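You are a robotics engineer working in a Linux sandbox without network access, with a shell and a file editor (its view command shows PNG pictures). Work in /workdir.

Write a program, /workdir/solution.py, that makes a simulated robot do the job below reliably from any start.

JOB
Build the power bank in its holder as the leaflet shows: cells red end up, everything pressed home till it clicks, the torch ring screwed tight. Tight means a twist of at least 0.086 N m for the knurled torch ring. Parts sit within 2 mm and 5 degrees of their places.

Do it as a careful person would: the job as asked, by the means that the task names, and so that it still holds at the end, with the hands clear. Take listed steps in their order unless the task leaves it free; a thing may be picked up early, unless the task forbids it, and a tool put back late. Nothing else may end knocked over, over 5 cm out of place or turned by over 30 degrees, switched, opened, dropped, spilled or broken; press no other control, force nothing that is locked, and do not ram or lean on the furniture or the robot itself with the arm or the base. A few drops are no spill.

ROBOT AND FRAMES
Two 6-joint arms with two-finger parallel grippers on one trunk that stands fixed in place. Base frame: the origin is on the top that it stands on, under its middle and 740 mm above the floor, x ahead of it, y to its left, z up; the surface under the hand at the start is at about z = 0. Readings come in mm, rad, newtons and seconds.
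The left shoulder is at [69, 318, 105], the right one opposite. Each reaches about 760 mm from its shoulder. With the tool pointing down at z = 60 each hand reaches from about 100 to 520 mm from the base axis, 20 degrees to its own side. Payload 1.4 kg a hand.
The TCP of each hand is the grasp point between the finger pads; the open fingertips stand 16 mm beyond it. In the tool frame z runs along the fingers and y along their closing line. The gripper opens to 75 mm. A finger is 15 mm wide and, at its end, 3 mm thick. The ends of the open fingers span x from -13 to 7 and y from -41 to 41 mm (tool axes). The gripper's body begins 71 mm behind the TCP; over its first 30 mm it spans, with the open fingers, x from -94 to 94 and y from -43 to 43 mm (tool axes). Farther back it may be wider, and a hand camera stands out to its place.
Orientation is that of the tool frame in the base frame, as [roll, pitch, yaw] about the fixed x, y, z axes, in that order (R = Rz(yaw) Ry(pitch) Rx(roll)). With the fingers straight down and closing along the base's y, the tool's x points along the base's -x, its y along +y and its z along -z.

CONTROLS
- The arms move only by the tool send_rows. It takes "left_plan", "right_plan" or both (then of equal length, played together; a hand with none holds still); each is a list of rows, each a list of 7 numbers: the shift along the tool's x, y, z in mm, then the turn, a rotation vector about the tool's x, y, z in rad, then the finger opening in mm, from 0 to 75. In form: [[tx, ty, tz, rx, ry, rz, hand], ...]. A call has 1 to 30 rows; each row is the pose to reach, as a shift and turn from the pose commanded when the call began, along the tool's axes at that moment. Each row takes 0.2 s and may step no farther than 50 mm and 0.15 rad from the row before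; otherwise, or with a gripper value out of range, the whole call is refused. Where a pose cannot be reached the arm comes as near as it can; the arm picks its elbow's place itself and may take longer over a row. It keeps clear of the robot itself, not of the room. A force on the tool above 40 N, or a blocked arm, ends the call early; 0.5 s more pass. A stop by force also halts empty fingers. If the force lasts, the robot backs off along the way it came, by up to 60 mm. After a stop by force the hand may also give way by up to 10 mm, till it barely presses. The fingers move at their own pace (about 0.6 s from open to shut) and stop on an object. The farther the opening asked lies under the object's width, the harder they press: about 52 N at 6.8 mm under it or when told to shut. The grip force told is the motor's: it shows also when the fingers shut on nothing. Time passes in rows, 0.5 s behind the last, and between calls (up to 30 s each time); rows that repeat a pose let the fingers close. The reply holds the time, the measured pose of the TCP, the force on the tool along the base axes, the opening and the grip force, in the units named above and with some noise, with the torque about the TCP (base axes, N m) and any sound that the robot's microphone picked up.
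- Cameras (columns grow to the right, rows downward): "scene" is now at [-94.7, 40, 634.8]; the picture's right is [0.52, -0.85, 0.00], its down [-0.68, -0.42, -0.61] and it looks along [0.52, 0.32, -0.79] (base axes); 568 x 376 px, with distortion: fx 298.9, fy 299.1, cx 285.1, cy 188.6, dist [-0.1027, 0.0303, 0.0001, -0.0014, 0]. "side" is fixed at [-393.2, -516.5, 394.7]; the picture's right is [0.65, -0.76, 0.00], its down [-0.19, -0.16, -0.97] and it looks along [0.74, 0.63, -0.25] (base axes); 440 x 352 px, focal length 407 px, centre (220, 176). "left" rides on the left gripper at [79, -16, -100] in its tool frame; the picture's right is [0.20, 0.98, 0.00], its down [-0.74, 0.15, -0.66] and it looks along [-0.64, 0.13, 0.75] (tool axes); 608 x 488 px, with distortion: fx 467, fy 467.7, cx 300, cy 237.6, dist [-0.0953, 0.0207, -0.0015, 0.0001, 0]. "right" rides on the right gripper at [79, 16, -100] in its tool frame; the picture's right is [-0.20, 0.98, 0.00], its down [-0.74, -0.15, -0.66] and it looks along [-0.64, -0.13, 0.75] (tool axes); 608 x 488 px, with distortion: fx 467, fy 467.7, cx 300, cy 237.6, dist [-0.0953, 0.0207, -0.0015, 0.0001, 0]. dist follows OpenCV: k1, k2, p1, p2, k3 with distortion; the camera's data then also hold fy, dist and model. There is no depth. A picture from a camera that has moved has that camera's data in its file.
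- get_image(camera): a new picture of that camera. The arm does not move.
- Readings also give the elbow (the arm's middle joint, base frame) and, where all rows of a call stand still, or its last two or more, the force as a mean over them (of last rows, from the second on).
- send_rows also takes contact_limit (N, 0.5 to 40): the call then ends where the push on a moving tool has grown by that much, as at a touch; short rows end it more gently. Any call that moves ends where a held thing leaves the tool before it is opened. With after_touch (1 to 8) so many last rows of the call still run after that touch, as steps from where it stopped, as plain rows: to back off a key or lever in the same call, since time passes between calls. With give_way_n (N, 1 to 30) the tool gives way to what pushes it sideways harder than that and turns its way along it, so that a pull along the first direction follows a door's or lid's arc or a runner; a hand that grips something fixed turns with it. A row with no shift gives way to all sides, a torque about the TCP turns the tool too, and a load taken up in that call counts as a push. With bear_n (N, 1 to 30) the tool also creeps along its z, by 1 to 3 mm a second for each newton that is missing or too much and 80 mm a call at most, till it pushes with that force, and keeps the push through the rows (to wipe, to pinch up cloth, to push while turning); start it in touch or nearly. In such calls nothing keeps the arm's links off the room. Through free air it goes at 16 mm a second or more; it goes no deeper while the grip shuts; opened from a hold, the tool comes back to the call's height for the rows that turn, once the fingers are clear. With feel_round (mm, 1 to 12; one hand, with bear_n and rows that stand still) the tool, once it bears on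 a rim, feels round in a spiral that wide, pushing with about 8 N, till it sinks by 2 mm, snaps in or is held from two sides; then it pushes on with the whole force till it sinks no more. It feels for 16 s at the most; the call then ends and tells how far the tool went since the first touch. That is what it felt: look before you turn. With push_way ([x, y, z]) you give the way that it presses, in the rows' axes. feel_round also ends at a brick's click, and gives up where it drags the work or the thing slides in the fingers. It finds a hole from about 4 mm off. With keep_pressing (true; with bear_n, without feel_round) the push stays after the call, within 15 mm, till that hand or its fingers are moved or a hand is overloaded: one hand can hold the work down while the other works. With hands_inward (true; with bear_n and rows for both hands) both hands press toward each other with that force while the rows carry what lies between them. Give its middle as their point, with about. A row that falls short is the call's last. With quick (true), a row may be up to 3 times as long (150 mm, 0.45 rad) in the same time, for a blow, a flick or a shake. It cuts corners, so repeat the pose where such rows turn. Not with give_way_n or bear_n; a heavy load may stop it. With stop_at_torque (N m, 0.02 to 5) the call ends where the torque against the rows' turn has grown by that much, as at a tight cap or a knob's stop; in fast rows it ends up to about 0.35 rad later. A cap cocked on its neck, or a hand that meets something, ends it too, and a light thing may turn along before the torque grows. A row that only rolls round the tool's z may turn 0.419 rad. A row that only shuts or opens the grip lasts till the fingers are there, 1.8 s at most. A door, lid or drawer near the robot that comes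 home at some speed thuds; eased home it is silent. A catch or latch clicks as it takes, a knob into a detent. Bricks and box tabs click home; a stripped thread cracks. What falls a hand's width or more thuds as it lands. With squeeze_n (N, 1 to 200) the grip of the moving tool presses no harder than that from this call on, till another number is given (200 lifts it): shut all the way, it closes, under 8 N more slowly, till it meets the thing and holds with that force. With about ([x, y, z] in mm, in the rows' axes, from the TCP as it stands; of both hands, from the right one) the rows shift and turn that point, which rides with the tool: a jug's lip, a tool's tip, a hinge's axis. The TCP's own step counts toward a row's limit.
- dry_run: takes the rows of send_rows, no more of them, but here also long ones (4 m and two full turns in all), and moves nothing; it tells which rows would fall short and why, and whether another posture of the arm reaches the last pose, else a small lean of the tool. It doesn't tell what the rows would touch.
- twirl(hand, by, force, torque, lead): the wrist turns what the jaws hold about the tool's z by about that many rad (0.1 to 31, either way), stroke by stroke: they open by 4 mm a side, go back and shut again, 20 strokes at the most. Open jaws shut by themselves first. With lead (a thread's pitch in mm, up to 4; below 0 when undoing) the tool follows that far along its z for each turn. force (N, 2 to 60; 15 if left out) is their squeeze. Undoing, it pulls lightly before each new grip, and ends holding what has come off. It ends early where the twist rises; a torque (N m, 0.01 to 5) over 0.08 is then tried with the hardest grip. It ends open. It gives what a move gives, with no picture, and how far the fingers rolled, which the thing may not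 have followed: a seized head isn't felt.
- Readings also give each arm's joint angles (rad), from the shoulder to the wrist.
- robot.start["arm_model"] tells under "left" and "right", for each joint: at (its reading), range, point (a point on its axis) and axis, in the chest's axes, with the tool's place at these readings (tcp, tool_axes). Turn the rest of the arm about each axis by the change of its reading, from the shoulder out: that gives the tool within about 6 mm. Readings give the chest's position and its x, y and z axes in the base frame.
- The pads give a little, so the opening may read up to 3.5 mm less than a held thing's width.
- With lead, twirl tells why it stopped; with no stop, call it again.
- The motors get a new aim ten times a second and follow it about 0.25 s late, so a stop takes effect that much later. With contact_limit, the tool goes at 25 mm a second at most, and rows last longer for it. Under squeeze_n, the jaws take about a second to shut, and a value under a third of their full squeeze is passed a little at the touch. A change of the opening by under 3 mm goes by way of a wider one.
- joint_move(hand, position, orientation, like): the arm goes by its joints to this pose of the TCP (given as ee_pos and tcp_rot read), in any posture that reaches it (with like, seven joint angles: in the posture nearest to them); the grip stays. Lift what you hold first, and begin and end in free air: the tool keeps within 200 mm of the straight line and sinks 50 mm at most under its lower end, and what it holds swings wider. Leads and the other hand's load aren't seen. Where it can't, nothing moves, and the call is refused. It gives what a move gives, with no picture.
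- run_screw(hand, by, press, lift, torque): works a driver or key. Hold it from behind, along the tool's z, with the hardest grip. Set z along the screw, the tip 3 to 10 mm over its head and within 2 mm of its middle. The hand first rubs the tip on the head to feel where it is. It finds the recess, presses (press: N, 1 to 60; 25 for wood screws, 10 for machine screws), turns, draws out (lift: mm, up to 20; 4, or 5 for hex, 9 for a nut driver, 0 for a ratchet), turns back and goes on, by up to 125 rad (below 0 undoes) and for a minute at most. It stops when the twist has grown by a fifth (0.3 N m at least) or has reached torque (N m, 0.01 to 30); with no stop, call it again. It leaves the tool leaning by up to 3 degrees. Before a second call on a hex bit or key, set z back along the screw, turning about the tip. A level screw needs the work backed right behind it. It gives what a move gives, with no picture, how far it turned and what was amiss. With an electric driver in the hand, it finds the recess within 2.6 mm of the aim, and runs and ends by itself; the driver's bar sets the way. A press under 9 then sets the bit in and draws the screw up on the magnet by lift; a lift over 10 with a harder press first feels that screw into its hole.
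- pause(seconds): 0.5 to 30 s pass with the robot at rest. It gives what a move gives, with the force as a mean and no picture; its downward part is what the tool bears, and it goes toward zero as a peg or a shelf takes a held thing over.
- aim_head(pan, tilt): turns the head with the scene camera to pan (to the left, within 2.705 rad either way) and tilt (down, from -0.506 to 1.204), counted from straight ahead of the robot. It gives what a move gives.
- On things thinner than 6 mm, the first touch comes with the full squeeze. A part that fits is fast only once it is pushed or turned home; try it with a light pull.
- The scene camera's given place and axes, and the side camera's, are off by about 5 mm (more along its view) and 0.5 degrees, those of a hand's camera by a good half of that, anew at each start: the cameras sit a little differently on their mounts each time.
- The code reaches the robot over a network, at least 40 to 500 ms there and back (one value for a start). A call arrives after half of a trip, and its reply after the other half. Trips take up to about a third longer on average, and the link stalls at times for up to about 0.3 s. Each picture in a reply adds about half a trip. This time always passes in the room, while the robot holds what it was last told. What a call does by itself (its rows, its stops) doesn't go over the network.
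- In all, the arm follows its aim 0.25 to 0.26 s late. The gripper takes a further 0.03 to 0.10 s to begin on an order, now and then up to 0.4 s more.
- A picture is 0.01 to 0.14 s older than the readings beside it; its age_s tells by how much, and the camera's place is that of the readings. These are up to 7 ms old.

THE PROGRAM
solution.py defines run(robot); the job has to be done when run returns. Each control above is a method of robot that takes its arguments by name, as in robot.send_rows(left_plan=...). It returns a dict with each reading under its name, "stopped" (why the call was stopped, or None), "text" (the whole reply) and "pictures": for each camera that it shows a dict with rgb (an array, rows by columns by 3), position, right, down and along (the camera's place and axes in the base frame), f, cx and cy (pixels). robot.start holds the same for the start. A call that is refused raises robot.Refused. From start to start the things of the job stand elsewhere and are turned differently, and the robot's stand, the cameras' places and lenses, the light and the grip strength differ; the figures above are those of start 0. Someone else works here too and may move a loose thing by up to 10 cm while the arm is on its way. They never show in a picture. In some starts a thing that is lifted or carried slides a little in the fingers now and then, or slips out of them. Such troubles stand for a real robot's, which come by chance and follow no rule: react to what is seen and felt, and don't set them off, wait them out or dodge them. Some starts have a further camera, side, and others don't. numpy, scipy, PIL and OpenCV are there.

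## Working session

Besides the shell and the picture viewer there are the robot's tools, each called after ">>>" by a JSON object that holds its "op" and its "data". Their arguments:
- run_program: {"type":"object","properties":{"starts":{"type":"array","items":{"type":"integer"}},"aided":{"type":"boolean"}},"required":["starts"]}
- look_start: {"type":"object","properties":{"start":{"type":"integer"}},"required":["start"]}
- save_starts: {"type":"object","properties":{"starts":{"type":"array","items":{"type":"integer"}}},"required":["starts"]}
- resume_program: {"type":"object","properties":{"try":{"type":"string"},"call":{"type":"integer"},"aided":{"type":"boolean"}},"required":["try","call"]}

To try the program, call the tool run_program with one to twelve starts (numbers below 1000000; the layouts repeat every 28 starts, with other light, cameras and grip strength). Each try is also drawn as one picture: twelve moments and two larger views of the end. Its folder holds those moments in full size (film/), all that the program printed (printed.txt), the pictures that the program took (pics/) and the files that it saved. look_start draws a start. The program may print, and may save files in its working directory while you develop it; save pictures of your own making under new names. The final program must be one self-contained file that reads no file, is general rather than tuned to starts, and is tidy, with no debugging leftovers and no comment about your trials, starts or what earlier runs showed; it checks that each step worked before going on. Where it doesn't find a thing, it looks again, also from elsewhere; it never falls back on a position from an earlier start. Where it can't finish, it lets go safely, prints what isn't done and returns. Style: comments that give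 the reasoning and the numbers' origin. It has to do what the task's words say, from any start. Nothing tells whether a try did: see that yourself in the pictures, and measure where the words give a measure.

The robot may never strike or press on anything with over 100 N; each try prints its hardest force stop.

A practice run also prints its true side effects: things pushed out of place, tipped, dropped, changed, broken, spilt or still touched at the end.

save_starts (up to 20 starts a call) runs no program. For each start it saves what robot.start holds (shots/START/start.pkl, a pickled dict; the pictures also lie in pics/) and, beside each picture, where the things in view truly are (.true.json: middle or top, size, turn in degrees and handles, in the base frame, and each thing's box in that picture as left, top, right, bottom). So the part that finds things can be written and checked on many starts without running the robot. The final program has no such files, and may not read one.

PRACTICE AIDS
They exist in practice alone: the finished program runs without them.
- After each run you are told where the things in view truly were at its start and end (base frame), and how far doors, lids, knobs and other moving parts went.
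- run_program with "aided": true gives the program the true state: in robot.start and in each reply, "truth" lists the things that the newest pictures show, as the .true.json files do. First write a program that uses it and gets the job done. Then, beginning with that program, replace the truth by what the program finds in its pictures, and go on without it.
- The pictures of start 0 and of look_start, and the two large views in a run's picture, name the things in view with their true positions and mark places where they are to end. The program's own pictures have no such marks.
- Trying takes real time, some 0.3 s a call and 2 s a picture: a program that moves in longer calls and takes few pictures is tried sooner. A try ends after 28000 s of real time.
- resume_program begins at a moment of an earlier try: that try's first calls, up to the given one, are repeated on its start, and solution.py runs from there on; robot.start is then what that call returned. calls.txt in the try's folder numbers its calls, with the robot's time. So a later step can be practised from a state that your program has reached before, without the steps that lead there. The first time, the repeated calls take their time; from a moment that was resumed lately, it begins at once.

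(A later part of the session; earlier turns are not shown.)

View /workdir/v/a.png

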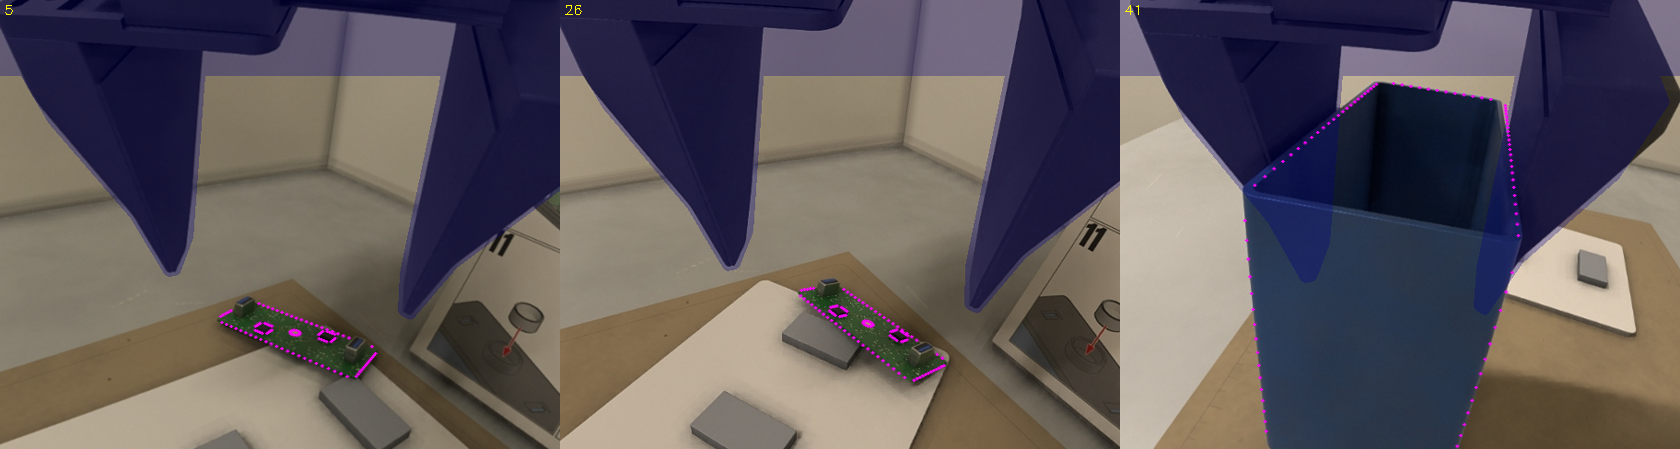

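```bash
cd /workdir; cat src/60_plan.py
```

```text
# ----------------------------------------------------------------------------
# Picking things up.
# ----------------------------------------------------------------------------
# A way to take a thing. The tool's pose hold counts from the thing's frame turned by yaw, which is to end at goal.
# So does slab, the frame of what the pads press on, across its y axis; that is width thick.
Grip = collections.namedtuple("Grip", "cost arm yaw hold slab width opening goal")
# What can be gripped crosswise if a thing lies too far off to be taken by its sides: the sleeve's end walls,
# the board's sockets and the cover's neck. Their place along the thing, their width, and the fingertips' height.
HANDLES = {SLEEVE: (57, 2, 66), BOARD: (40, 9, 7.5), COVER: (0, 26, 11.5)}


def hold_at(along, height, pitch=0.0):
    """The tool's pose with its fingertips there, closing across the x axis and pitched about the closing line."""
    return shift(along, 0, height) @ turn(1, -pitch) @ DOWN @ shift(z=-TIP[2, 3])


def corner_at(along, height, pitch):
    """As hold_at, for the lowest corner of the fingers, with which they grip or touch when they lean."""
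    x, _, z = min(apply(hold_at(0, 0, pitch), [HEEL, *FINGER]), key=lambda point: point[2])
    return hold_at(along - x * min(1, abs(pitch) / (30 * DEG)), height - z, pitch)


def holds(thing, steep):
    """The holds on a thing, each with a cost: best in the middle and upright. Steep ones reach farther out or farther in,
    but the camera then cannot guide the thing into its place."""
    kind = thing.kind
    tip = 0.3 if kind.tip < 0 and thing.pose[2, 3] < 7 else kind.tip  # a thin plate that lies flat on the table
    pitches = (0, 10, -10, 20) + (-20, 30, -30, 38, -40, 46) * (steep or kind is LYING_CELL)
    alongs = (0,) if kind.round else (0, -15, 15) + ((-38, 38) if kind.tip < 0 else (-28, 28)) * steep
    rolls = (0, -10, 10, -18, 18) if kind is SLEEVE else (0,)  # the tall sleeve rights itself between the pads
    ways = [(turn(2, side * DEG), kind.size[1], tip, along, roll, 0) for side in range(0, kind.period, 180) for along in alongs for roll in rolls]
    if steep and kind in HANDLES:
        x, width, tip = HANDLES[kind]
        ways += [(flat(x, 0, 0, side * DEG), width, tip, 0, 0, 5) for side in (-90, 90)]
    for (slab, width, tip, along, roll, cost), pitch in itertools.product(ways, pitches):
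        if kind in (REFLECTOR, RING) and pitch <= -30:  # next to the arm's base every millimetre counts
            along, tip = 7, 1
        middle = shift(z=(tip + kind.size[2]) / 2)
        hold = slab @ middle @ turn(0, roll * DEG) @ inv(middle) @ corner_at(along, tip, pitch * DEG)
        if Bench.clearance(apply(hold, BODY), [(np.eye(4), kind.size)]) > 6:
            yield cost + abs(pitch) / 7 + abs(along) / 10 + abs(roll) / 5, hold, slab, width


def crowding(arm, T):
    """A cost for the hand coming near the head's post or its own arm's base, where more and more poses are refused.
    How near the base dry_run lets it come depends on the hand's yaw: nearest when the camera passes beside the base."""
    reach, ahead = arm.outward(T)[1], turn(2, -arm.bearing(T)) @ T @ DOWN
    yaw = yaw_of(ahead) / DEG * (1 if arm.hand == "left" else -1)
    nearest = np.interp(yaw, (-105, -75, -45, -15, 0, 15, 32, 60, 105), (164, 140, 136, 160, 160, 132, 105, 120, 148))
    nearest = min(nearest - 110 * min(ahead[0, 2], 0.4) * np.cos(yaw * DEG) ** 2, max(205 - T[2, 3], 100))
    return max(0.0, nearest + 25 - reach) ** 2 / 200 + max(0.0, 70 - Bench.clearance(apply(T, BODY), ROBOT[:2])) ** 2 / 400


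def strain(arm, T):
    """A cost for working at this tool pose and just above it, which grows as a joint nears its end."""
    room = min(arm.room(T), arm.room(shift(z=15) @ T))
    if room < 0.05 or arm.room(shift(*8 * arm.outward(T)[0]) @ shift(z=15) @ T) < 0 or apply(T, BODY)[:, 2].min() < 8:
        return np.inf
    return 12 * max(0.0, 0.25 - room) + crowding(arm, T)


class Handler(Bench):
    def end_cost(self, arm, goal, hold, width, boxes):
        """A cost for letting a thing go at goal. Outside the holder the opened hand must keep clear of these boxes."""
        cost = strain(arm, goal @ hold)
        if cost < np.inf and apart(goal, self.holder) > 55:
            gap = self.clearance(apply(goal @ hold, hand_points(width + 22)), boxes)
            cost += 0.02 * max(0, 20 - gap) ** 2 if gap > 4 else np.inf
        return cost

    def grips(self, thing, goals, steep=False, ignored=None):
        """The ways to take a thing and bring it to one of the goals, the best first."""
        kind, found, everything = thing.kind, [], self.obstacles(thing, ignored)
        boxes = [box for box in everything if self.clearance([thing.pose[:3, 3]], [box]) < 220]
        if kind.tip < 0 and self.tray:  # the fingertips may touch the tray's floor to get a thin plate
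            boxes = [box for box in boxes if box is not self.tray[0]]
        loose = [other.box for other in self.things if other not in (thing, ignored) and other.kind is not RACK]
        top = kind.corners[kind.corners[:, 2] > 0] * (0.8, 0.6, 1)
        if min(self.clearance(apply(thing.pose @ shift(z=z), top), loose) for z in (2, 6)) < 0:
            return []  # something lies on it
        spare = shift(z=7 * (kind is LYING_CELL))  # the fingertips may touch what a fallen cell lies on
        for arm, (cost, hold, slab, width) in itertools.product(self.arms, holds(thing, steep)):
            openings = (width + 22,) if kind is SLEEVE else (width + 16, width + 9)
            yaws = np.arange(0, 360, kind.period) * DEG + kind.round * (arm.bearing(thing.pose) - yaw_of(thing.pose))
            starts = [(yaw, strain(arm, thing.pose @ turn(2, yaw) @ hold)) for yaw in yaws]
            ends = [self.end_cost(arm, goal, hold, width, everything) for goal in goals] if min(effort for _, effort in starts) < np.inf else []
            for yaw, effort in starts:
                T = thing.pose @ turn(2, yaw) @ hold
                effort += cost + min(ends, default=np.inf) + (arm is not self.busy) + 2 * (arm is not self.arms[0])
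                effort += 6 * sum(abs(to_vec(inv(T) @ U) / (8, 8, 8, 0.2, 0.2, 0.2)).max() < 1 for U in thing.missed)
                for narrow, opening in enumerate(openings if effort < np.inf else ()):
                    gap = self.clearance(apply(spare @ T, hand_points(opening)), boxes)
                    if gap > 1.5:
                        total = effort + 3 * narrow + 0.1 * max(0, 11 - gap) ** 2 + 0.2 * abs(arm.joints(T)[5])
                        found.append(Grip(total, arm, yaw, hold, slab, width, opening, goals[np.argmin(ends)]))
                    if gap > 11:
                        break
        return sorted(found, key=lambda grip: grip.cost)

    def allowed(self, plans):
        """Of plans (anything, an arm, its tool poses and its opening) the first in which the robot is not in its own way.
        One that is much like a refused one is passed over."""
        refused = []
        for plan, arm, poses, opening in plans:
            postures = [arm.joints(T) for T in poses if arm.room(T) > 0.02]
            if len(refused) < 30 and not any(abs(postures[0] - q).max() < 6 * DEG for q in refused):
                self.use(arm)
                if arm.can_reach(postures, opening, self.ceiling):
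                    return plan
                refused.append(postures[0])
        return None

    @staticmethod
    def elbow_room(arm, T):
        """Tool poses 4 mm all round this one and on the way down to it."""
        inward = -5 * arm.outward(T)[0]
        offsets = [(0, 0, 20), (4, 0, 0), (0, 4, 0), (-4, 0, 0), (0, -4, 0)] + [inward + (0, 0, z) for z in (12, 26)]
        return [shift(*offset) @ T for offset in offsets]

    def choose(self, thing, grips):
        """The first of the grips that the robot allows."""
        return self.allowed((grip, grip.arm, self.elbow_room(grip.arm, thing.pose @ turn(2, grip.yaw) @ grip.hold), grip.opening) for grip in grips)

    def look_over(self, arm, box, yaw, slant=0):
        """A picture that shows the top of a box clear of the fingers: from near by, at least slant degrees off the vertical,
        and if it can be with the hand turned by yaw."""
        (pose, size), lens, hand = box, self.lenses[arm], hand_points(OPEN)
        points = apply(pose, [(x * (size[0] / 2 + 4), y * (size[1] / 2 + 4), size[2]) for x, y in around(1)])
        height, views = max(self.ceiling + 2, points[0, 2] + 28), []
        yaws = [yaw, *arm.bearing(pose) + np.array([0, -60, 60, -110, 110]) * DEG]
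        for turned, back, aside in itertools.product(yaws, (0, 20, 40, 65, 95, 130), (0, -45, 45, -90, 90)):
            q = arm.aloft(arm.leaning(flat(*pose[:2, 3], 0, turned) @ shift(-back, aside) @ hold_at(0, height)), self.ceiling, hand)
            T = arm.model.tool(q)
            shown = lens.sees(lens.project(apply(inv(T @ arm.model.mount), points)), 25).mean()
            sight = (T @ arm.model.mount)[:3, 3] - points[0]
            steep = max(0, slant - np.arctan2(np.hypot(*sight[:2]), sight[2]) / DEG)
            if self.clearance(apply(T, BODY), self.fixtures()) > 5:
                views.append((crowding(arm, T) + np.hypot(back, aside) / 40 + 2 * abs(wrap(turned - yaw)) + steep - 20 * shown, q))
        for _, q in sorted(views, key=lambda view: view[0])[:12]:
            picture = self.visit(arm, q)
            if picture:
                return picture
        raise Trouble("the robot itself is in the way")

    def inspect(self, thing, arm, yaw):
        """Looks at a thing from near by, as it may have been moved. Tells whether it is still there."""
        if thing.askew:
            return self.examine(thing, arm)
        picture = self.look_over(arm, thing.box, yaw, 30 * (thing.kind is REFLECTOR))  # from above its rim mirrors the dark hand
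        before = thing.pose  #D
        there = thing in self.note(picture, thing)
        keep(arm, picture, thing.kind.name, fit=inv(picture.pose) @ thing.pose)  #D
        log(" inspect", there, vec(thing.pose), "moved", (thing.pose - before)[:3, 3], "things", len(self.things))  #D
        if not there:
            self.lost.add(thing.kind)
            self.seen = [other for other in self.seen if other is not thing]
        return there

    def examine(self, cell, arm):
        """Looks from three sides at a cell that may lean or lie anyhow. Tells whether it is there, and stands or lies as was thought."""
        middle, views, pictures = apply(cell.pose, (0, 0, cell.kind.size[2] / 2)), [], []
        for yaw in arm.bearing(cell.pose) + np.array([0, -80, 80, 40, -40, -115, 115]) * DEG:
            pictures.append(self.look_over(arm, (flat(*middle[:2], middle[2] - 9, yaw), (60, 60, 18)), yaw))
            # The rays to one and the same red band meet.
            found = [streak for streak in self.strays(pictures[-1], cell)
                     if all(abs(np.cross(streak.ray, view.ray) @ (streak.eye - view.eye)) < 6 for view in views)]
            streak = min(found, key=lambda streak: np.linalg.norm(np.cross(middle - streak.eye, streak.ray)), default=None)
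            keep(arm, pictures[-1], "stray")  #D
            if streak and (streak.whole or not views):
                views += [streak] * int(streak.whole)
                middle = apply(cell_pose(views or [streak]), (0, 0, 32.5))
            log("  examine", len(found), len(views), middle)  #D
            if len(views) >= 3 and np.std([view.ray for view in views], axis=0).max() > 0.15 or len(pictures) > 2 and not views and not streak:
                break
        before = cell.kind
        if len(views) < 2:
            cell.kind, cell.merit = LYING_CELL, 0.0  # kept for this search, so that it goes on elsewhere
        elif cell_pose(views)[2, 2] > np.cos(35 * DEG):
            cell.kind, cell.pose = CELL, cell_pose(views)
            if tilt_of(cell.pose) < 5 * DEG:
                cell.pose, cell.askew = shift(*cell.top[:3, 3] - (0, 0, CELL.size[2])), False
        else:
            cell.kind, cell.pose = LYING_CELL, cell_pose(views) @ inv(TOPPLED)
            if tilt_of(cell.pose) < 5 * DEG:
                cell.pose = flat(*middle[:2], max(middle[2] - 9, 0), yaw_of(cell.pose))
        log(" examined", cell.kind.name, cell.merit, middle, vec(cell.pose), truly(shift(*middle), CELL))  #D
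        for picture in pictures:
            self.note(picture)
        self.seen = [other for other in self.seen if other is cell or not other.askew or apart(other.pose, cell.pose) > 70]
        return cell.merit > 0 and cell.kind is before

    def look_closely(self, thing, pose, grip):
        """A thing's pose, measured with the hand just over it. A leaning cell still fits an upright one's edges by half."""
        arm, kind, picture = grip.arm, thing.kind, grip.arm.look()
        fit = best_fit(picture, kind.edges, inv(picture.pose) @ pose, leeway(kind is BOARD or tilt_of(pose) > 3 * DEG), (4, 8, 20), kind.offsets)
        keep(arm, picture, kind.name, fit=fit.pose)  #D
        log(" close", round(fit.share, 2), fit.count, vec(inv(pose) @ picture.pose @ fit.pose))  #D
        if fit.share < (0.8 if kind is CELL and thing.tries < 2 else 0.45):
            thing.askew = kind is CELL
            raise Trouble(f"the {kind.name} is not where it was")
        pose = picture.pose @ fit.pose
        return self.feel_table(arm, picture, pose, grip.hold) if kind is REFLECTOR and pose[2, 3] < 20 else pose

    def pick(self, thing, grip):
        arm, kind = grip.arm, thing.kind
        log(" grip", round(grip.cost, 1), arm.hand, vec(grip.hold @ shift(z=16.6) @ DOWN), grip.opening, "q", arm.joints(thing.pose @ turn(2, grip.yaw) @ grip.hold) / DEG)  #D
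        pose = thing.pose @ turn(2, grip.yaw)
        over = max(14, kind.size[2] - (grip.hold @ TIP)[2, 3] + 8)
        thing.missed.append(pose @ grip.hold)
        self.travel(arm, arm.leaning(shift(z=over) @ pose @ grip.hold), grip.opening)
        if kind.edges:
            pose = self.look_closely(thing, pose, grip)
        thing.pose, thing.weight, goal = pose, 0.0, pose @ grip.hold
        arm.follow([arm.leaning(shift(z=z) @ goal) for z in np.arange(over - 3, 15, -20)] + [arm.joints(goal)], 0.22)
        for _ in range(4):
            arm.line_up(TIP, goal @ TIP, 1.5, 2 * DEG)
            if kind.size[2] < 10:  # a joint may still break loose, and a thin thing leaves no height to spare
                arm.grip(arm.opening)
            if abs((arm.pose - goal)[2, 3]) < 0.9:
                break
            arm.lower(TIP, goal @ TIP)
        if kind.tip < 0 and (pose[2, 3] < 7 or tilt_of(pose) > 6 * DEG):  # off its block, the fingertips must be right down beside it
            arm.grip(grip.width + 5)
            arm.touch_down([shift(z=z) @ arm.pose for z in (-5, -8)], 2)
        hold = inv(pose) @ arm.pose
        log(" at", vec(inv(grip.hold) @ hold))  #D
        arm.grip(0, squeeze_n=200)
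        if not -4.5 < arm.width - grip.width < 1.5:
            if arm.width > 1:  # shut fingers may stand on the thing, and would drag it as they open
                arm.grip(grip.opening)
            raise Trouble(f"the fingers missed the {kind.name}")
        thing.missed.pop()
        # The pads centre the thing and turn it square to them.
        hold = inv(grip.slab) @ hold
        along, _, height = apply(hold, (0, 0, TIP[2, 3]))
        arm.thing, arm.girth = thing, grip.width
        arm.held = inv(grip.slab @ hold_at(along, height, np.arctan2(hold[0, 2], -hold[2, 2])))
        self.seen.remove(thing)
        if kind is CELL and thing.askew:  # it may be wedged in its hole, and would lift the rack
            foot, righting = shift(*pose[:3, 3]), from_vec([0, 0, 0, *np.cross(pose[:3, 2], (0, 0, 1))])
            arm.straight(foot @ righting @ inv(foot) @ arm.pose, pace=0.15, free=False)
            thing.askew = False
        arm.rise(self.ceiling if crowding(arm, arm.pose) else arm.lowest + 26, 0.3)
        self.weigh_up(arm)

    @staticmethod
    def feel_table(arm, picture, pose, hold):
        """The camera cannot tell how far off a small mirror is, so the open fingers touch what it stands on.
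        Gives its pose, moved along the line of sight to that height."""
        pose = flat(*pose[:3, 3], yaw_of(pose))
        arm.touch_down([shift(z=z) @ pose @ hold for z in range(-10, -22, -3)])
        sight = pose[:3, 3] + (0, 0, REFLECTOR.size[2]) - picture.pose[:3, 3]
        log(" table", arm.lowest - pose[2, 3], arm.lowest)  #D
        return shift(*sight / sight[2] * (arm.lowest - pose[2, 3])) @ pose

    def weigh_up(self, arm, plain=True):
        """Measures how the thing sits in the fingers, if it is in plain view: it may slide along the pads, or turn between them."""
        kind, picture = arm.thing.kind, arm.look()
        if plain and kind.edges:
            J = twists(shift(z=-12) @ arm.held)
            prior = spread(3, 0.2, 0.03, 0.1, 0.1, 0.1) if kind is REFLECTOR else J.T @ spread(3, 0.3, 2, 1.5, 2, 0.5) @ J
            guess, slid = inv(arm.model.mount) @ arm.held, [(0, 0, -z) for z in np.arange(10, kind.size[2] - kind.tip, 10)]
            fit = best_fit(picture, kind.held_edges, guess, prior, (4, 14, 30), kind.offsets + slid)
            keep(arm, picture, kind.name, fit=fit.pose)  #D
            log(" held", round(fit.share, 2), fit.count, vec(inv(guess) @ fit.pose), arm.width)  #D
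            slight = np.linalg.norm((fit.pose - guess)[:3, 3]) < 2.5
            if fit.share > (0.5 if kind is REFLECTOR or kind is SLEEVE and slight else 0.7):  # these two mirror the room
                arm.held = arm.model.mount @ fit.pose
        blot(picture, apply(inv(arm.model.mount) @ arm.held, kind.corners), 4)
        arm.view = picture

    def free_spots(self, kind):
        """Poses on the bare table near the holder at which such a thing would lie clear of all else, the roomiest first."""
        spots, boxes = [], self.obstacles()
        for x, y in itertools.product(range(-180, 200, 20), range(-280, 300, 20)):
            middle = shift(x, y) @ shift(*self.holder[:2, 3])
            if middle[0, 3] > 130 and self.clearance([middle[:3, 3]], boxes) > kind.size[1] / 2 + 12:
                for yaw in range(0, kind.period, 30):
                    gap = self.clearance(apply(middle @ turn(2, yaw * DEG), kind.corners), boxes)
                    if gap > 12:
                        spots.append((np.hypot(x, y) / 10 - min(gap, 32), middle @ turn(2, yaw * DEG)))
        return [spot for _, spot in sorted(spots, key=lambda pair: pair[0])]

    @staticmethod
    def turnings(kind, poses):
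        """These poses in all the turns in which a thing of this kind is the same."""
        return [pose @ turn(2, yaw * DEG) for pose in poses for yaw in range(0, 360, max(30, kind.period))]

    def put_down(self, arm, spot):
        """Lowers the held thing till the table takes it, as it may have slid, and lets go."""
        thing, upright = arm.thing, tilt_of(spot) > 1  # a lying cell that is stood up
        self.travel(arm, arm.leaning(shift(z=22 if upright else 12) @ spot @ inv(arm.held)))
        self.weigh_up(arm)
        keep(arm, arm.view, "down")  #D
        arm.touch_down([shift(z=z) @ spot @ inv(arm.held) for z in range(12 if upright else 0, -12, -3)])
        thing.pose, thing.weight = arm.pose @ arm.held, 0.0
        log(" put down", vec(inv(spot) @ thing.pose), vec(spot), truly(spot @ TOPPLED, CELL))  #D
        self.seen.append(Thing(CELL, flat(*(thing.pose @ TOPPLED)[:2, 3])) if upright else thing)
        arm.let_go(22 if thing.kind in (CELL, LYING_CELL) else 12)

    def recover(self):
        """After a trouble: notes a thing that fell, gets clear, and puts down what is still held."""
        arm, thing = self.busy, self.busy.thing
        if thing and arm.width < 0.6 * arm.girth - 0.9:
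            fell = arm.pose @ arm.held
            thing.pose, thing.weight, arm.thing = flat(*fell[:2, 3], thing.kind.rests[0], yaw_of(fell)), 0.0, None
            thing.askew = thing.kind in (CELL, LYING_CELL)
            self.seen.append(thing)
            self.lost.add(thing.kind)
        arm.rise(self.ceiling, 0.6)
        if arm.astray:
            arm.learn_aim(5)
        if arm.thing:
            hold, boxes = inv(arm.held), self.obstacles()
            for spot in self.turnings(thing.kind, self.free_spots(thing.kind)):
                if self.end_cost(arm, spot, hold, arm.girth, boxes) < 3 and arm.can_reach([arm.joints(spot @ hold)], 0, self.ceiling):
                    return self.put_down(arm, spot)
            raise Trouble(f"there is no room to put the {thing.kind.name} down")

    def take(self, thing, goals, steep=False):
        """Looks at a thing, and picks it up if it is still there and can be brought to one of the goals. Gives the grip."""
        grip = self.choose(thing, self.grips(thing, goals, steep))
        arm = grip.arm if grip else min(self.arms, key=lambda arm: arm.outward(thing.pose)[1])
        if not self.inspect(thing, arm, yaw_of(thing.pose @ turn(2, grip.yaw) @ grip.hold @ DOWN) if grip else arm.bearing(thing.pose)):
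            return None
        grip = self.choose(thing, [other for other in self.grips(thing, goals, steep) if other.arm is arm])
        if grip:
            self.pick(thing, grip)
        return grip

    def shift_aside(self, thing, goals):
        """Carries a thing to a free spot; with goals, to one from which it can be brought to them. Tells whether it is gone."""
        spots = self.free_spots(thing.kind)
        if goals:
            dearest = 12 if thing.kind is LYING_CELL else 6
            spots = (spot for spot in spots[:150] if any(grip.cost < dearest for grip in self.grips(Thing(thing.kind, spot), goals, ignored=thing)))
        spots = self.turnings(thing.kind, itertools.islice(spots, 5 if thing.kind.round else 20))
        if not self.grips(thing, spots, True):
            return False
        grip = self.take(thing, spots, True)
        if grip:
            self.put_down(grip.arm, grip.goal)
        return bool(grip) or thing not in self.things

    def rake(self, thing):
        """Draws a low thing that cannot be gripped 60 mm over the table, with the shut fingertips on it. Tells whether it could."""
        arm, kind = min(self.arms, key=lambda arm: arm.outward(thing.pose)[1]), thing.kind
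        way, reach = arm.outward(thing.pose)
        along = 0 if kind.round else 0.2 * kind.size[0] * np.sign((300 - reach) * way @ thing.pose[:3, 0])  # where it is easier to reach
        top = flat(*apply(thing.top, (along, 0, 0)), arm.bearing(thing.pose))
        hand, boxes, plans = hand_points(0), self.obstacles(thing), []
        for pitch, yaw, heading in itertools.product(range(-44, 47, 10), (0, -30, 30), np.arange(0, 360, 20) * DEG):
            T, draw = top @ turn(2, yaw * DEG) @ corner_at(0, 0, pitch * DEG), shift(60 * np.cos(heading), 60 * np.sin(heading))
            cost = strain(arm, T) + strain(arm, draw @ T) + abs(pitch) / 10 + abs(arm.outward(draw @ top)[1] - 300) / 5
            if (cost < np.inf and min(self.clearance(apply(U, hand), boxes) for U in (T, draw @ T)) > 5
                    and self.clearance(apply(draw @ thing.pose, kind.corners), boxes) > 8):
                plans.append((cost, T, draw))
        plans.sort(key=lambda plan: plan[0])
        plan = self.allowed(((T, draw), arm, [*self.elbow_room(arm, T), draw @ T], 0) for _, T, draw in plans if kind.size[2] < 20)
        if plan:
            T, draw = plan
            log(" rake", kind.name, vec(T), draw[:2, 3])  #D
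            self.travel(arm, arm.joints(shift(z=14) @ T), 0)
            arm.straight(shift(z=-3) @ T, pace=0.15, free=False, bear=3)
            arm.straight(draw @ shift(z=-3) @ T, pace=0.15, free=False, bear=3)
            thing.pose, thing.weight = draw @ thing.pose, 0.0
        return bool(plan)

    def make_way(self, thing, goals):
        """Does something about a thing that cannot be brought to its goal as it lies."""
        log(" make way", thing.kind.name)  #D
        if self.shift_aside(thing, goals):
            return
        spots = self.turnings(thing.kind, self.free_spots(thing.kind)[:5 if thing.kind.round else 20])
        hemmed_in = not self.choose(thing, self.grips(thing, spots, True))
        for other in sorted(self.things, key=lambda other: apart(other.pose, thing.pose))[1:5] if hemmed_in else ():
            if other.kind is not RACK and self.choose(thing, self.grips(thing, spots, True, other)) and self.shift_aside(other, None):
                return
        if not self.rake(thing):
            raise Trouble(f"the {thing.kind.name} cannot be gripped where it lies")

    def stand_up(self, cell):
        """The hand takes a lying cell leaning toward its red end, and leans the other way to set it down."""
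        spots = []
        for spot in self.free_spots(CELL):
            if len(spots) < 14 and all(apart(spot, other) > 50 for other in spots):
                spots.append(spot)
        goals = [spot @ inv(TOPPLED) for spot in self.turnings(CELL, spots)]
        grip = self.take(cell, goals)
        if grip:
            self.put_down(grip.arm, grip.goal)
        elif cell in self.known(LYING_CELL):
            self.make_way(cell, goals)

    def fetch(self, kind, goals):
        """Takes up a thing of this kind so that it can be brought to one of the goals. Gives the grip.
        A cell that may lean comes first, lest it fall; a lying one last, when the hand has room to lean, unless it is in the way."""
        def cost(thing):
            return min([grip.cost for grip in self.grips(thing, goals)] + [50]) + 5 * thing.tries - 70 * thing.askew + apart(thing.pose, self.holder) / 200

        near, self.seen = self.holder, [thing for thing in self.seen if thing.merit]
        for _ in range(10):
            self.search(kind, near)
            lying = [cell for cell in self.known(LYING_CELL) if not self.known(CELL) or self.clearance([cell.top[:3, 3]], self.holder_boxes()) < 25]
            if kind is CELL and lying:
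                self.stand_up(lying[0])
                continue
            if not self.known(kind):
                raise NotFound(f"no {kind.name} was found")
            thing = min(self.known(kind), key=cost)
            near, thing.tries = thing.pose, thing.tries + 1
            grip = self.take(thing, goals)
            if grip:
                return grip
            if thing in self.known(kind):
                self.make_way(thing, goals)
        raise Trouble(f"the {kind.name} could not be picked up")
```

```bash
cd /workdir; cat src/70_job.py
```

```text
# ----------------------------------------------------------------------------
# The job.
# ----------------------------------------------------------------------------
# A step of the leaflet. Heights are those of the part's underside over the table: where it is stopped if it misses
# (entries), how much deeper it can go while held, and where it ends. It still goes in from play mm off.
# force makes it click; 0 if it only lies there.
# Last come where the fingertips can press on it: their places along it, its height there and their opening.
Step = collections.namedtuple("Step", "kind entries depth seat play force spots top opening")
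STEPS = (Step(BLUE_PLATE, (20.8,), 0, 11, 1.4, 0, (10.5, -31.5, 31.5), 2, 0),
         Step(GREY_SPACER, (18.2,), 4, 13, 1, 12, (10.5, -31.5, 31.5), 10, 0),
         *[Step(CELL, (23,), 3, 13, 1.2, 16, (0, 0, 0), 64, 0)] * CELL.count,
         Step(ORANGE_SPACER, (77.5,), 3.5, 70.5, 1.2, 14, (10.5, -31.5, 31.5), 10, 16),
         Step(RED_PLATE, (85.5,), 2.7, 80.5, 1, 0, (10.5, -31.5, 31.5), 2, 16),
         Step(BOARD, (85.5,), 2.5, 83, 1, 14, (10.5, -10.5), 6, 0),
         Step(SLEEVE, (80.5, 18.2), 4, 13.5, 1, 14, (), 80, 0),
         Step(COVER, (92,), 3.5, 88, 0.8, 16, (0, 0), 18, 20),
         Step(REFLECTOR, (106,), 4, 98, 0.7, 0, (0, 0), 10, 10),
         Step(RING, (106.5,), 3.3, 103.7, 0.6, 0, (), 12, 0))
RING_HOME = 99  # the ring's height when it is screwed down, three turns after its thread takes
TIGHT = 0.086  # N m


class Job(Handler):
    unheard = False  # whether the last part gave no click; the next click may then be its own, so the next part is pushed harder

    def facings(self):
        """The ways along the holder (1, -1 or both) in which the hands face with the least turn of their wrists."""
        return {1 if arm.outward(self.holder)[0] @ self.holder[:3, 0] > 0 else -1 for arm in self.arms}

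    def places(self, step):
        """Where a step's part belongs, in the holder's frame, in each way that the hand may face."""
        if step.kind is CELL:
            # Row by row, away from the camera first, so that no cell hides the next one's foot.
            free = [at for at in GRID if all(apart(shift(*at), thing.pose) > 9 for thing in self.built if thing.kind is CELL)]
            return [flat(*min(free, key=lambda at: (at[1], -way * at[0])), step.seat, np.arccos(way)) for way in self.facings]
        place = shift(z=step.seat)
        if step.kind in (RED_PLATE, BOARD):  # they go on the pins of the orange spacer, which sways with the cells
            spacer = next(thing.pose for thing in self.built if thing.kind is ORANGE_SPACER)
            place = flat(*spacer[:2, 3], step.seat, yaw_of(spacer))
        return self.turnings(step.kind, [place])

    def look_past(self, arm):
        """Measures the work, and in the same picture the held thing unless the cells hide its lower end."""
        T = inv(self.holder) @ arm.pose
        cells = [thing.box for thing in self.built if thing.kind is CELL]
        self.weigh_up(arm, not self.behind((T @ arm.model.mount)[:3, 3], [(T @ arm.held)[:3, 3]], cells)[0])
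        self.fix(arm, arm.view)

    def peek(self, arm, goal):
        """A large part hides the work under it. So the hand first stops aside, where edges that run both ways show."""
        over = shift(z=max(14, self.stack + 9 - goal[2, 3])) @ goal

        def shown(offset):
            camera = inv(self.holder) @ over @ shift(*offset) @ inv(arm.held) @ arm.model.mount
            edges = self.work_edges(camera[:3, 3])
            edges = edges[arm.view.sees(arm.view.project(apply(inv(camera), edges[:, :3])), 8)]
            return min(24, *(edges[:, 6:8] ** 2).sum(0)) - np.hypot(*offset) / 25

        for offset in sorted(itertools.product((0, -25, -50, -75), (0, -45, 45, -65, 65, -85, 85)), key=shown, reverse=True):
            T = over @ shift(*offset) @ inv(arm.held)
            if arm.room(T) > -0.1 and arm.travel(arm.aloft(arm.leaning(T), over[2, 3], arm.load), self.ceiling):
                self.look_past(arm)
                break
        arm.follow([arm.aloft(arm.leaning(over @ inv(arm.held)), over[2, 3], arm.load)], 0.6)

    def sink_beside(self, arm, goal):
        """Stops the held cell 11 mm above the others to see how it hangs, and brings its foot straight down toward goal."""
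        self.travel(arm, arm.leaning(shift(z=66) @ goal @ inv(arm.held), arm.held))
        self.look_past(arm)
        arm.follow([arm.leaning(inv(arm.local) @ shift(z=z) @ goal @ inv(arm.held), arm.held) for z in (63, 62, 61, 55, 45, 30, 14)], 0.4)

    def enter(self, arm, step, goal):
        """Brings the held part over goal and lowers it by the step's depth. Each miss tells where the opening is not;
        the next aim is where it then most likely is. The camera is least sure along x, its line of sight."""
        kind, depth, offsets = step.kind, step.depth, np.array(around(0.3, 10))
        odds = (1 + ((offsets / (1.7, 1.3)) ** 2).sum(1)) ** -2.5

        def takes(offset):
            return np.exp(-((offsets - offset) ** 2).sum(1) / (2 * step.play ** 2))

        for _ in range(12):
            aim = goal @ shift(*max(offsets, key=lambda offset: odds @ takes(offset)))
            for _ in range(3):
                arm.follow([arm.above(aim @ inv(arm.held), 5.5)], 0.25)
                self.look_past(arm)
                trimmed = arm.local @ arm.model.tool(arm.q + arm.need(arm.held, aim)[0]) @ arm.held
                if tilt_of(inv(aim) @ trimmed) < 1.2 * DEG and self.sunk(arm, goal) < -1.5:
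                    break
                log(" tilted", tilt_of(inv(aim) @ trimmed) / DEG, self.sunk(arm, goal))  #D
            arm.line_up(arm.held, aim, 0.45, (3 if kind.round else 0.35) * DEG)
            arm.lower(arm.held, aim @ shift(z=-depth), free=False)
            if self.sunk(arm, goal) < 0.6 * depth and not arm.clicked:
                arm.push(4, TIP, 1)
            log(" entered", vec(inv(goal) @ arm.pose @ arm.held), arm.clicked)  #D
            if self.sunk(arm, goal) > 0.45 * depth or arm.clicked or not depth:
                return
            log(" MISSED")  #D
            if kind is REFLECTOR:  # only now that it rests on the neck is it known how low it hangs
                arm.held = inv(arm.pose) @ shift(z=self.sunk(arm, goal)) @ arm.pose @ arm.held
            odds *= 1 - 0.8 * takes((inv(goal) @ arm.pose @ arm.held)[:2, 3])
            arm.lower(arm.held, aim @ shift(z=4), free=False)
        raise Trouble(f"the {kind.name} does not go in")

    @staticmethod
    def sunk(arm, goal):
        return goal[2, 3] - (arm.pose @ arm.held)[2, 3]

    def touch(self, arm, spot, opening=0):
        """Sets the fingertips on a spot, given in the holder's frame. Gives the pose that they were to take."""
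        goal = flat(*apply(self.holder, spot), yaw_of(arm.pose @ DOWN)) @ DOWN
        arm.rise(goal[2, 3] + 8, 0.3)
        arm.opening = opening
        arm.follow([arm.above(goal @ inv(TIP), 6)], 0.3)
        arm.line_up(TIP, goal, 1.5, 5 * DEG)
        arm.lower(TIP, shift(z=-1.5) @ goal, free=False)
        return goal

    def press(self, arm, step, place, proud):
        """Presses on a part, here and there and each time harder, till it clicks.
        Tells whether the fingertips found it at its right height, which they feel to about a millimetre."""
        heights = []
        for count, along in enumerate(step.spots):
            self.touch(arm, apply(place, (along, 0, step.top + proud)), step.opening)
            before = arm.pose @ TIP  #D
            arm.push(max(step.force, 4) * (1 + 0.3 * count), TIP, (arm.pose @ TIP)[2, 3] - step.seat - step.top)
            heights.append((arm.pose @ TIP)[2, 3] - step.seat - step.top)
            log(" pressed", (inv(self.holder) @ before)[:3, 3], "to", (inv(self.holder) @ arm.pose @ TIP)[:3, 3], arm.clicked)  #D
            if arm.clicked:
                break
        return max(np.abs(heights), default=np.inf) < 1.2

    def view_work(self, arm, place, size):
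        """A picture of a box in the work, with the hand empty."""
        picture = self.look_over(arm, (self.holder @ place, size), yaw_of(arm.pose @ DOWN))
        self.fix(arm, picture)
        return picture

    def locate(self, picture, part):
        """A part's pose in the holder's frame as the picture shows it, or None if it is not there."""
        kind, guess = part.kind, inv(picture.pose) @ self.holder @ part.pose
        edges = {CELL: cell_top_edges, REFLECTOR: seated_reflector_edges}.get(kind, kind.edges)
        prior = spread(2, 2, 3, 3, 3, 2) if edges is kind.edges else spread(4, 4, 0.1, 0.1, 0.1, 1)  # one small circle tells no height
        fit = best_fit(picture, edges, guess, prior, (5, 14), ((0, 0, 0), (0, 0, 5)))
        keep(self.busy, picture, kind.name, fit=fit.pose)  #D
        log(" measure", kind.name, round(fit.share, 2), vec(inv(guess) @ fit.pose), truly(self.holder @ part.pose, kind) if kind is not CELL else "")  #D
        return part.pose @ inv(guess) @ fit.pose if fit.share > 0.5 else None

    def sits(self, arm, part):
        """Looks at a part in the work. Tells whether it sits in its place, and gives its pose."""
        seen = self.locate(self.view_work(arm, *part.box), part)
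        return seen is not None and np.linalg.norm((seen - part.pose)[:3, 3]) < 1.8 and tilt_of(seen) < 3 * DEG, seen

    def set_in(self, arm, step, place):
        """Brings the held part into its place, pushes it home if the fingers have room, and lets go.
        Gives how far it then stands proud."""
        kind = step.kind
        goals = [self.holder @ place @ shift(z=entry - step.seat) for entry in step.entries]
        neighbours = [(place - thing.pose)[:2, 3] for thing in self.built if kind is thing.kind and apart(place, thing.pose) < 25]
        if step.entries[0] > 60:
            self.peek(arm, goals[0])
        elif neighbours:  # a cell comes down 4 mm farther from its neighbours, as the gap between them is only 3 mm
            self.sink_beside(arm, self.holder @ shift(*sum(neighbours) / 5) @ inv(self.holder) @ goals[0])
        else:
            self.travel(arm, arm.leaning(shift(z=14) @ goals[0] @ inv(arm.held)))
        arm.clicked = False
        for goal in goals:
            if self.sunk(arm, goal) < -20:
                arm.straight(shift(z=9) @ goal @ inv(arm.held), pace=0.3, free=False)
            self.enter(arm, step, goal)
        if step.force and not any(abs(way[1]) > 10 for way in neighbours):
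            for force in (step.force, 1.5 * step.force):
                arm.push(force, arm.held @ shift(z=kind.tip), -self.sunk(arm, self.holder @ place))
                log(" pushed", force, vec(inv(self.holder @ place) @ arm.pose @ arm.held), arm.clicked)  #D
                if arm.clicked and not self.unheard:
                    break
        proud = -self.sunk(arm, self.holder @ place)
        arm.let_go(2.5 if kind is CELL else 12)
        return proud

    def put_in(self, step):
        kind, places = step.kind, self.places(step)
        if kind is ORANGE_SPACER:
            self.right_cells()
        goals = [self.holder @ place @ shift(z=step.entries[0] - step.seat) for place in places]
        grip = self.fetch(kind, goals)
        arm, place = grip.arm, next(place for place, goal in zip(places, goals) if goal is grip.goal)
        for _ in range(3):
            proud = self.set_in(arm, step, place)
            part = Thing(kind, place, merit=0)
            self.built.append(part)
            if step.force and not arm.clicked:
                self.press(arm, step, place, proud)
            if kind is CELL and arm.clicked:
                return  # they are looked at when all are in
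            (seated, seen), down = self.sits(arm, part), False
            if not seated:
                down = self.press(arm, step, place, 8 if seen is None else max(0, seen[2, 3] - step.seat) + 30 * tilt_of(seen))
                seated, seen = self.sits(arm, part)
            if seated or down or arm.clicked:
                part.merit, part.pose = 1, seen if seated and kind is ORANGE_SPACER else place
                self.unheard = step.force and not arm.clicked
                return
            self.built.remove(part)
            if seen is None:
                break
            self.seen.append(Thing(kind, self.holder @ seen))
            self.pick(self.seen[-1], grip._replace(yaw=0))
        raise Trouble(f"the {kind.name} does not sit in its place")

    def right_cells(self):
        """A cell's top has a millimetre of play, but one that was brushed may lean farther, and the spacer takes only 1.5 mm.
        The fingertips draw it back, aiming a little beyond, as the soft wrist gives way."""
        arm, cells = self.busy, [thing for thing in self.built if thing.kind is CELL]
        for _ in range(5):
            picture = self.view_work(arm, np.eye(4), (102, 39, 77))
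            tops = [(cell.pose, self.locate(picture, cell)) for cell in cells]
            leaning = [(place, seen) for place, seen in tops if seen is not None and apart(place, seen) > 1.6]
            for place, seen in sorted(leaning, key=lambda pair: -apart(*pair)):
                self.touch(arm, seen[:3, 3] + (0, 0, 64))
                start, way = arm.pose @ TIP, (self.holder @ (place - seen))[:3, 3] * (1, 1, 0)
                for beyond in (1.5, 3):
                    short = way - (arm.pose @ TIP - start)[:3, 3] * (1, 1, 0)
                    log("  drag", way, short)  #D
                    if short @ way > np.linalg.norm(way):
                        arm.straight(shift(*short * (1 + beyond / np.linalg.norm(short))) @ arm.pose, pace=0.1, free=False, bear=5)
                arm.push(1, TIP, 0)
            if not leaning:
                break

    def screw(self, arm, ring):
        """Turns the ring down its thread (1.5 mm a turn) in half turns, with a light squeeze, so that the pads slip
        before anything can strip. Near the end it goes in short steps, as pads that slip for long run off the ring.
        Once it stops, it is twisted with the hardest grip."""
        def hold(angle):
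            height = max(RING_HOME, ring.pose[2, 3] - 1.5 * (90 - angle) / 360)
            return flat(*(self.holder @ ring.pose)[:2, 3], height, arm.bearing(self.holder) + angle * DEG) @ hold_at(0, RING.tip + 1)

        def arc(start, end):
            return [arm.leaning(inv(arm.local) @ hold(angle)) for angle in np.linspace(start, end, int(abs(end - start) / 8) + 2)[1:]]

        def take_hold():
            picture = arm.look()
            self.fix(arm, picture)
            seen = self.locate(picture, ring)
            if seen is not None:
                ring.pose = shift(*seen[:3, 3])
            arm.line_up(TIP, hold(90) @ TIP, 1, 4 * DEG)
            if abs((arm.pose - hold(90))[2, 3]) > 1.5:
                arm.lower(TIP, hold(90) @ TIP)

        self.travel(arm, arm.leaning(shift(z=18) @ hold(90)), 50)
        arm.straight(hold(90), pace=0.2)
        self.again = take_hold, arc, hold  #D
        stopped = False
        for _ in range(20):
            take_hold()
            if stopped:
                arm.grip(0, squeeze_n=200)
                borne = [arm.twist(4 * TIGHT) for _ in range(3)]
                log("  borne", np.array(borne), vec(inv(hold(90)) @ arm.pose), arm.width)  #D
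                if min(borne[1:]) > 2 * TIGHT and arm.width > RING.size[1] - 4:
                    return arm.grip(50)
                arm.grip(40)
            arm.grip(0, squeeze_n=15)
            stride = 30 if ring.pose[2, 3] < RING_HOME + 2 else 90
            for angle in range(90 - stride, -91, -stride):
                felt = -arm.STIFFNESS[5] * arm.follow(arc(angle + stride, angle), free=False, bear=2)[5]
                log("  turned", angle, round(felt, 2), vec(inv(hold(angle)) @ arm.pose), arm.reply[arm.hand + "_wrist_torque"], arm.width)  #D
                stopped = felt > TIGHT and stride == 30
                if stopped:
                    break
            arm.grip(50)
            arm.follow(arc(angle, 90))
        raise Trouble("the torch ring does not come tight")

    def persist(self, action, *arguments):
        """Does something, and begins anew after a trouble, till the same one has come five times.
        Two searches in vain are enough."""
        count, troubles = len(self.built), []
        while True:
            try:
                if troubles and self.busy:
                    self.recover()
                    del self.built[count:]
                return action(*arguments)
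            except (Trouble, self.robot.Refused) as trouble:
                log("TROUBLE", trouble, [(f.name, f.lineno) for f in traceback.extract_tb(trouble.__traceback__)])  #D
                troubles.append(str(trouble))
                if troubles.count(str(trouble)) == (2 if isinstance(trouble, NotFound) else 5) or len(troubles) == 10:
                    raise

    def work(self):
        steps = list(STEPS)
        try:
            self.persist(self.find_holder)
            self.persist(self.take_stock)
            log(' '.join(f"{t.kind.name[:4]}({t.pose[0,3]:.0f},{t.pose[1,3]:.0f},{t.pose[2,3]:.0f};{yaw_of(t.pose)/DEG:.0f})" for t in self.things))  #D
            pickle.dump((self.holder, [(t.kind.name, t.pose) for t in self.things]), open('things.pkl', 'wb'))  #D
            while steps:
                log("===", steps[0].kind.name, "t", max(a.reply["clock"] for a in self.arms), "call", self.robot.n)  #D
                self.persist(self.put_in, steps[0])
                if steps[0].kind is RING:
                    self.persist(self.screw, self.busy, self.built[-1])
                del steps[0]
            print("The power bank is built and the torch ring is tight.")
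        except (Trouble, self.robot.Refused) as trouble:
            print(f"Stopped, as {trouble}. Not done:", ", ".join(step.kind.name for step in steps))
        self.withdraw()

    def withdraw(self):
        """Puts down whatever is held, and takes the hand away from the work."""
        for _ in range(3):
            try:
                if self.busy:
                    self.recover()
                return self.park()
            except (Trouble, self.robot.Refused) as trouble:
                print(f"The hand is not clear yet, as {trouble}.")


def run(robot):
    Job(robot).work()
```

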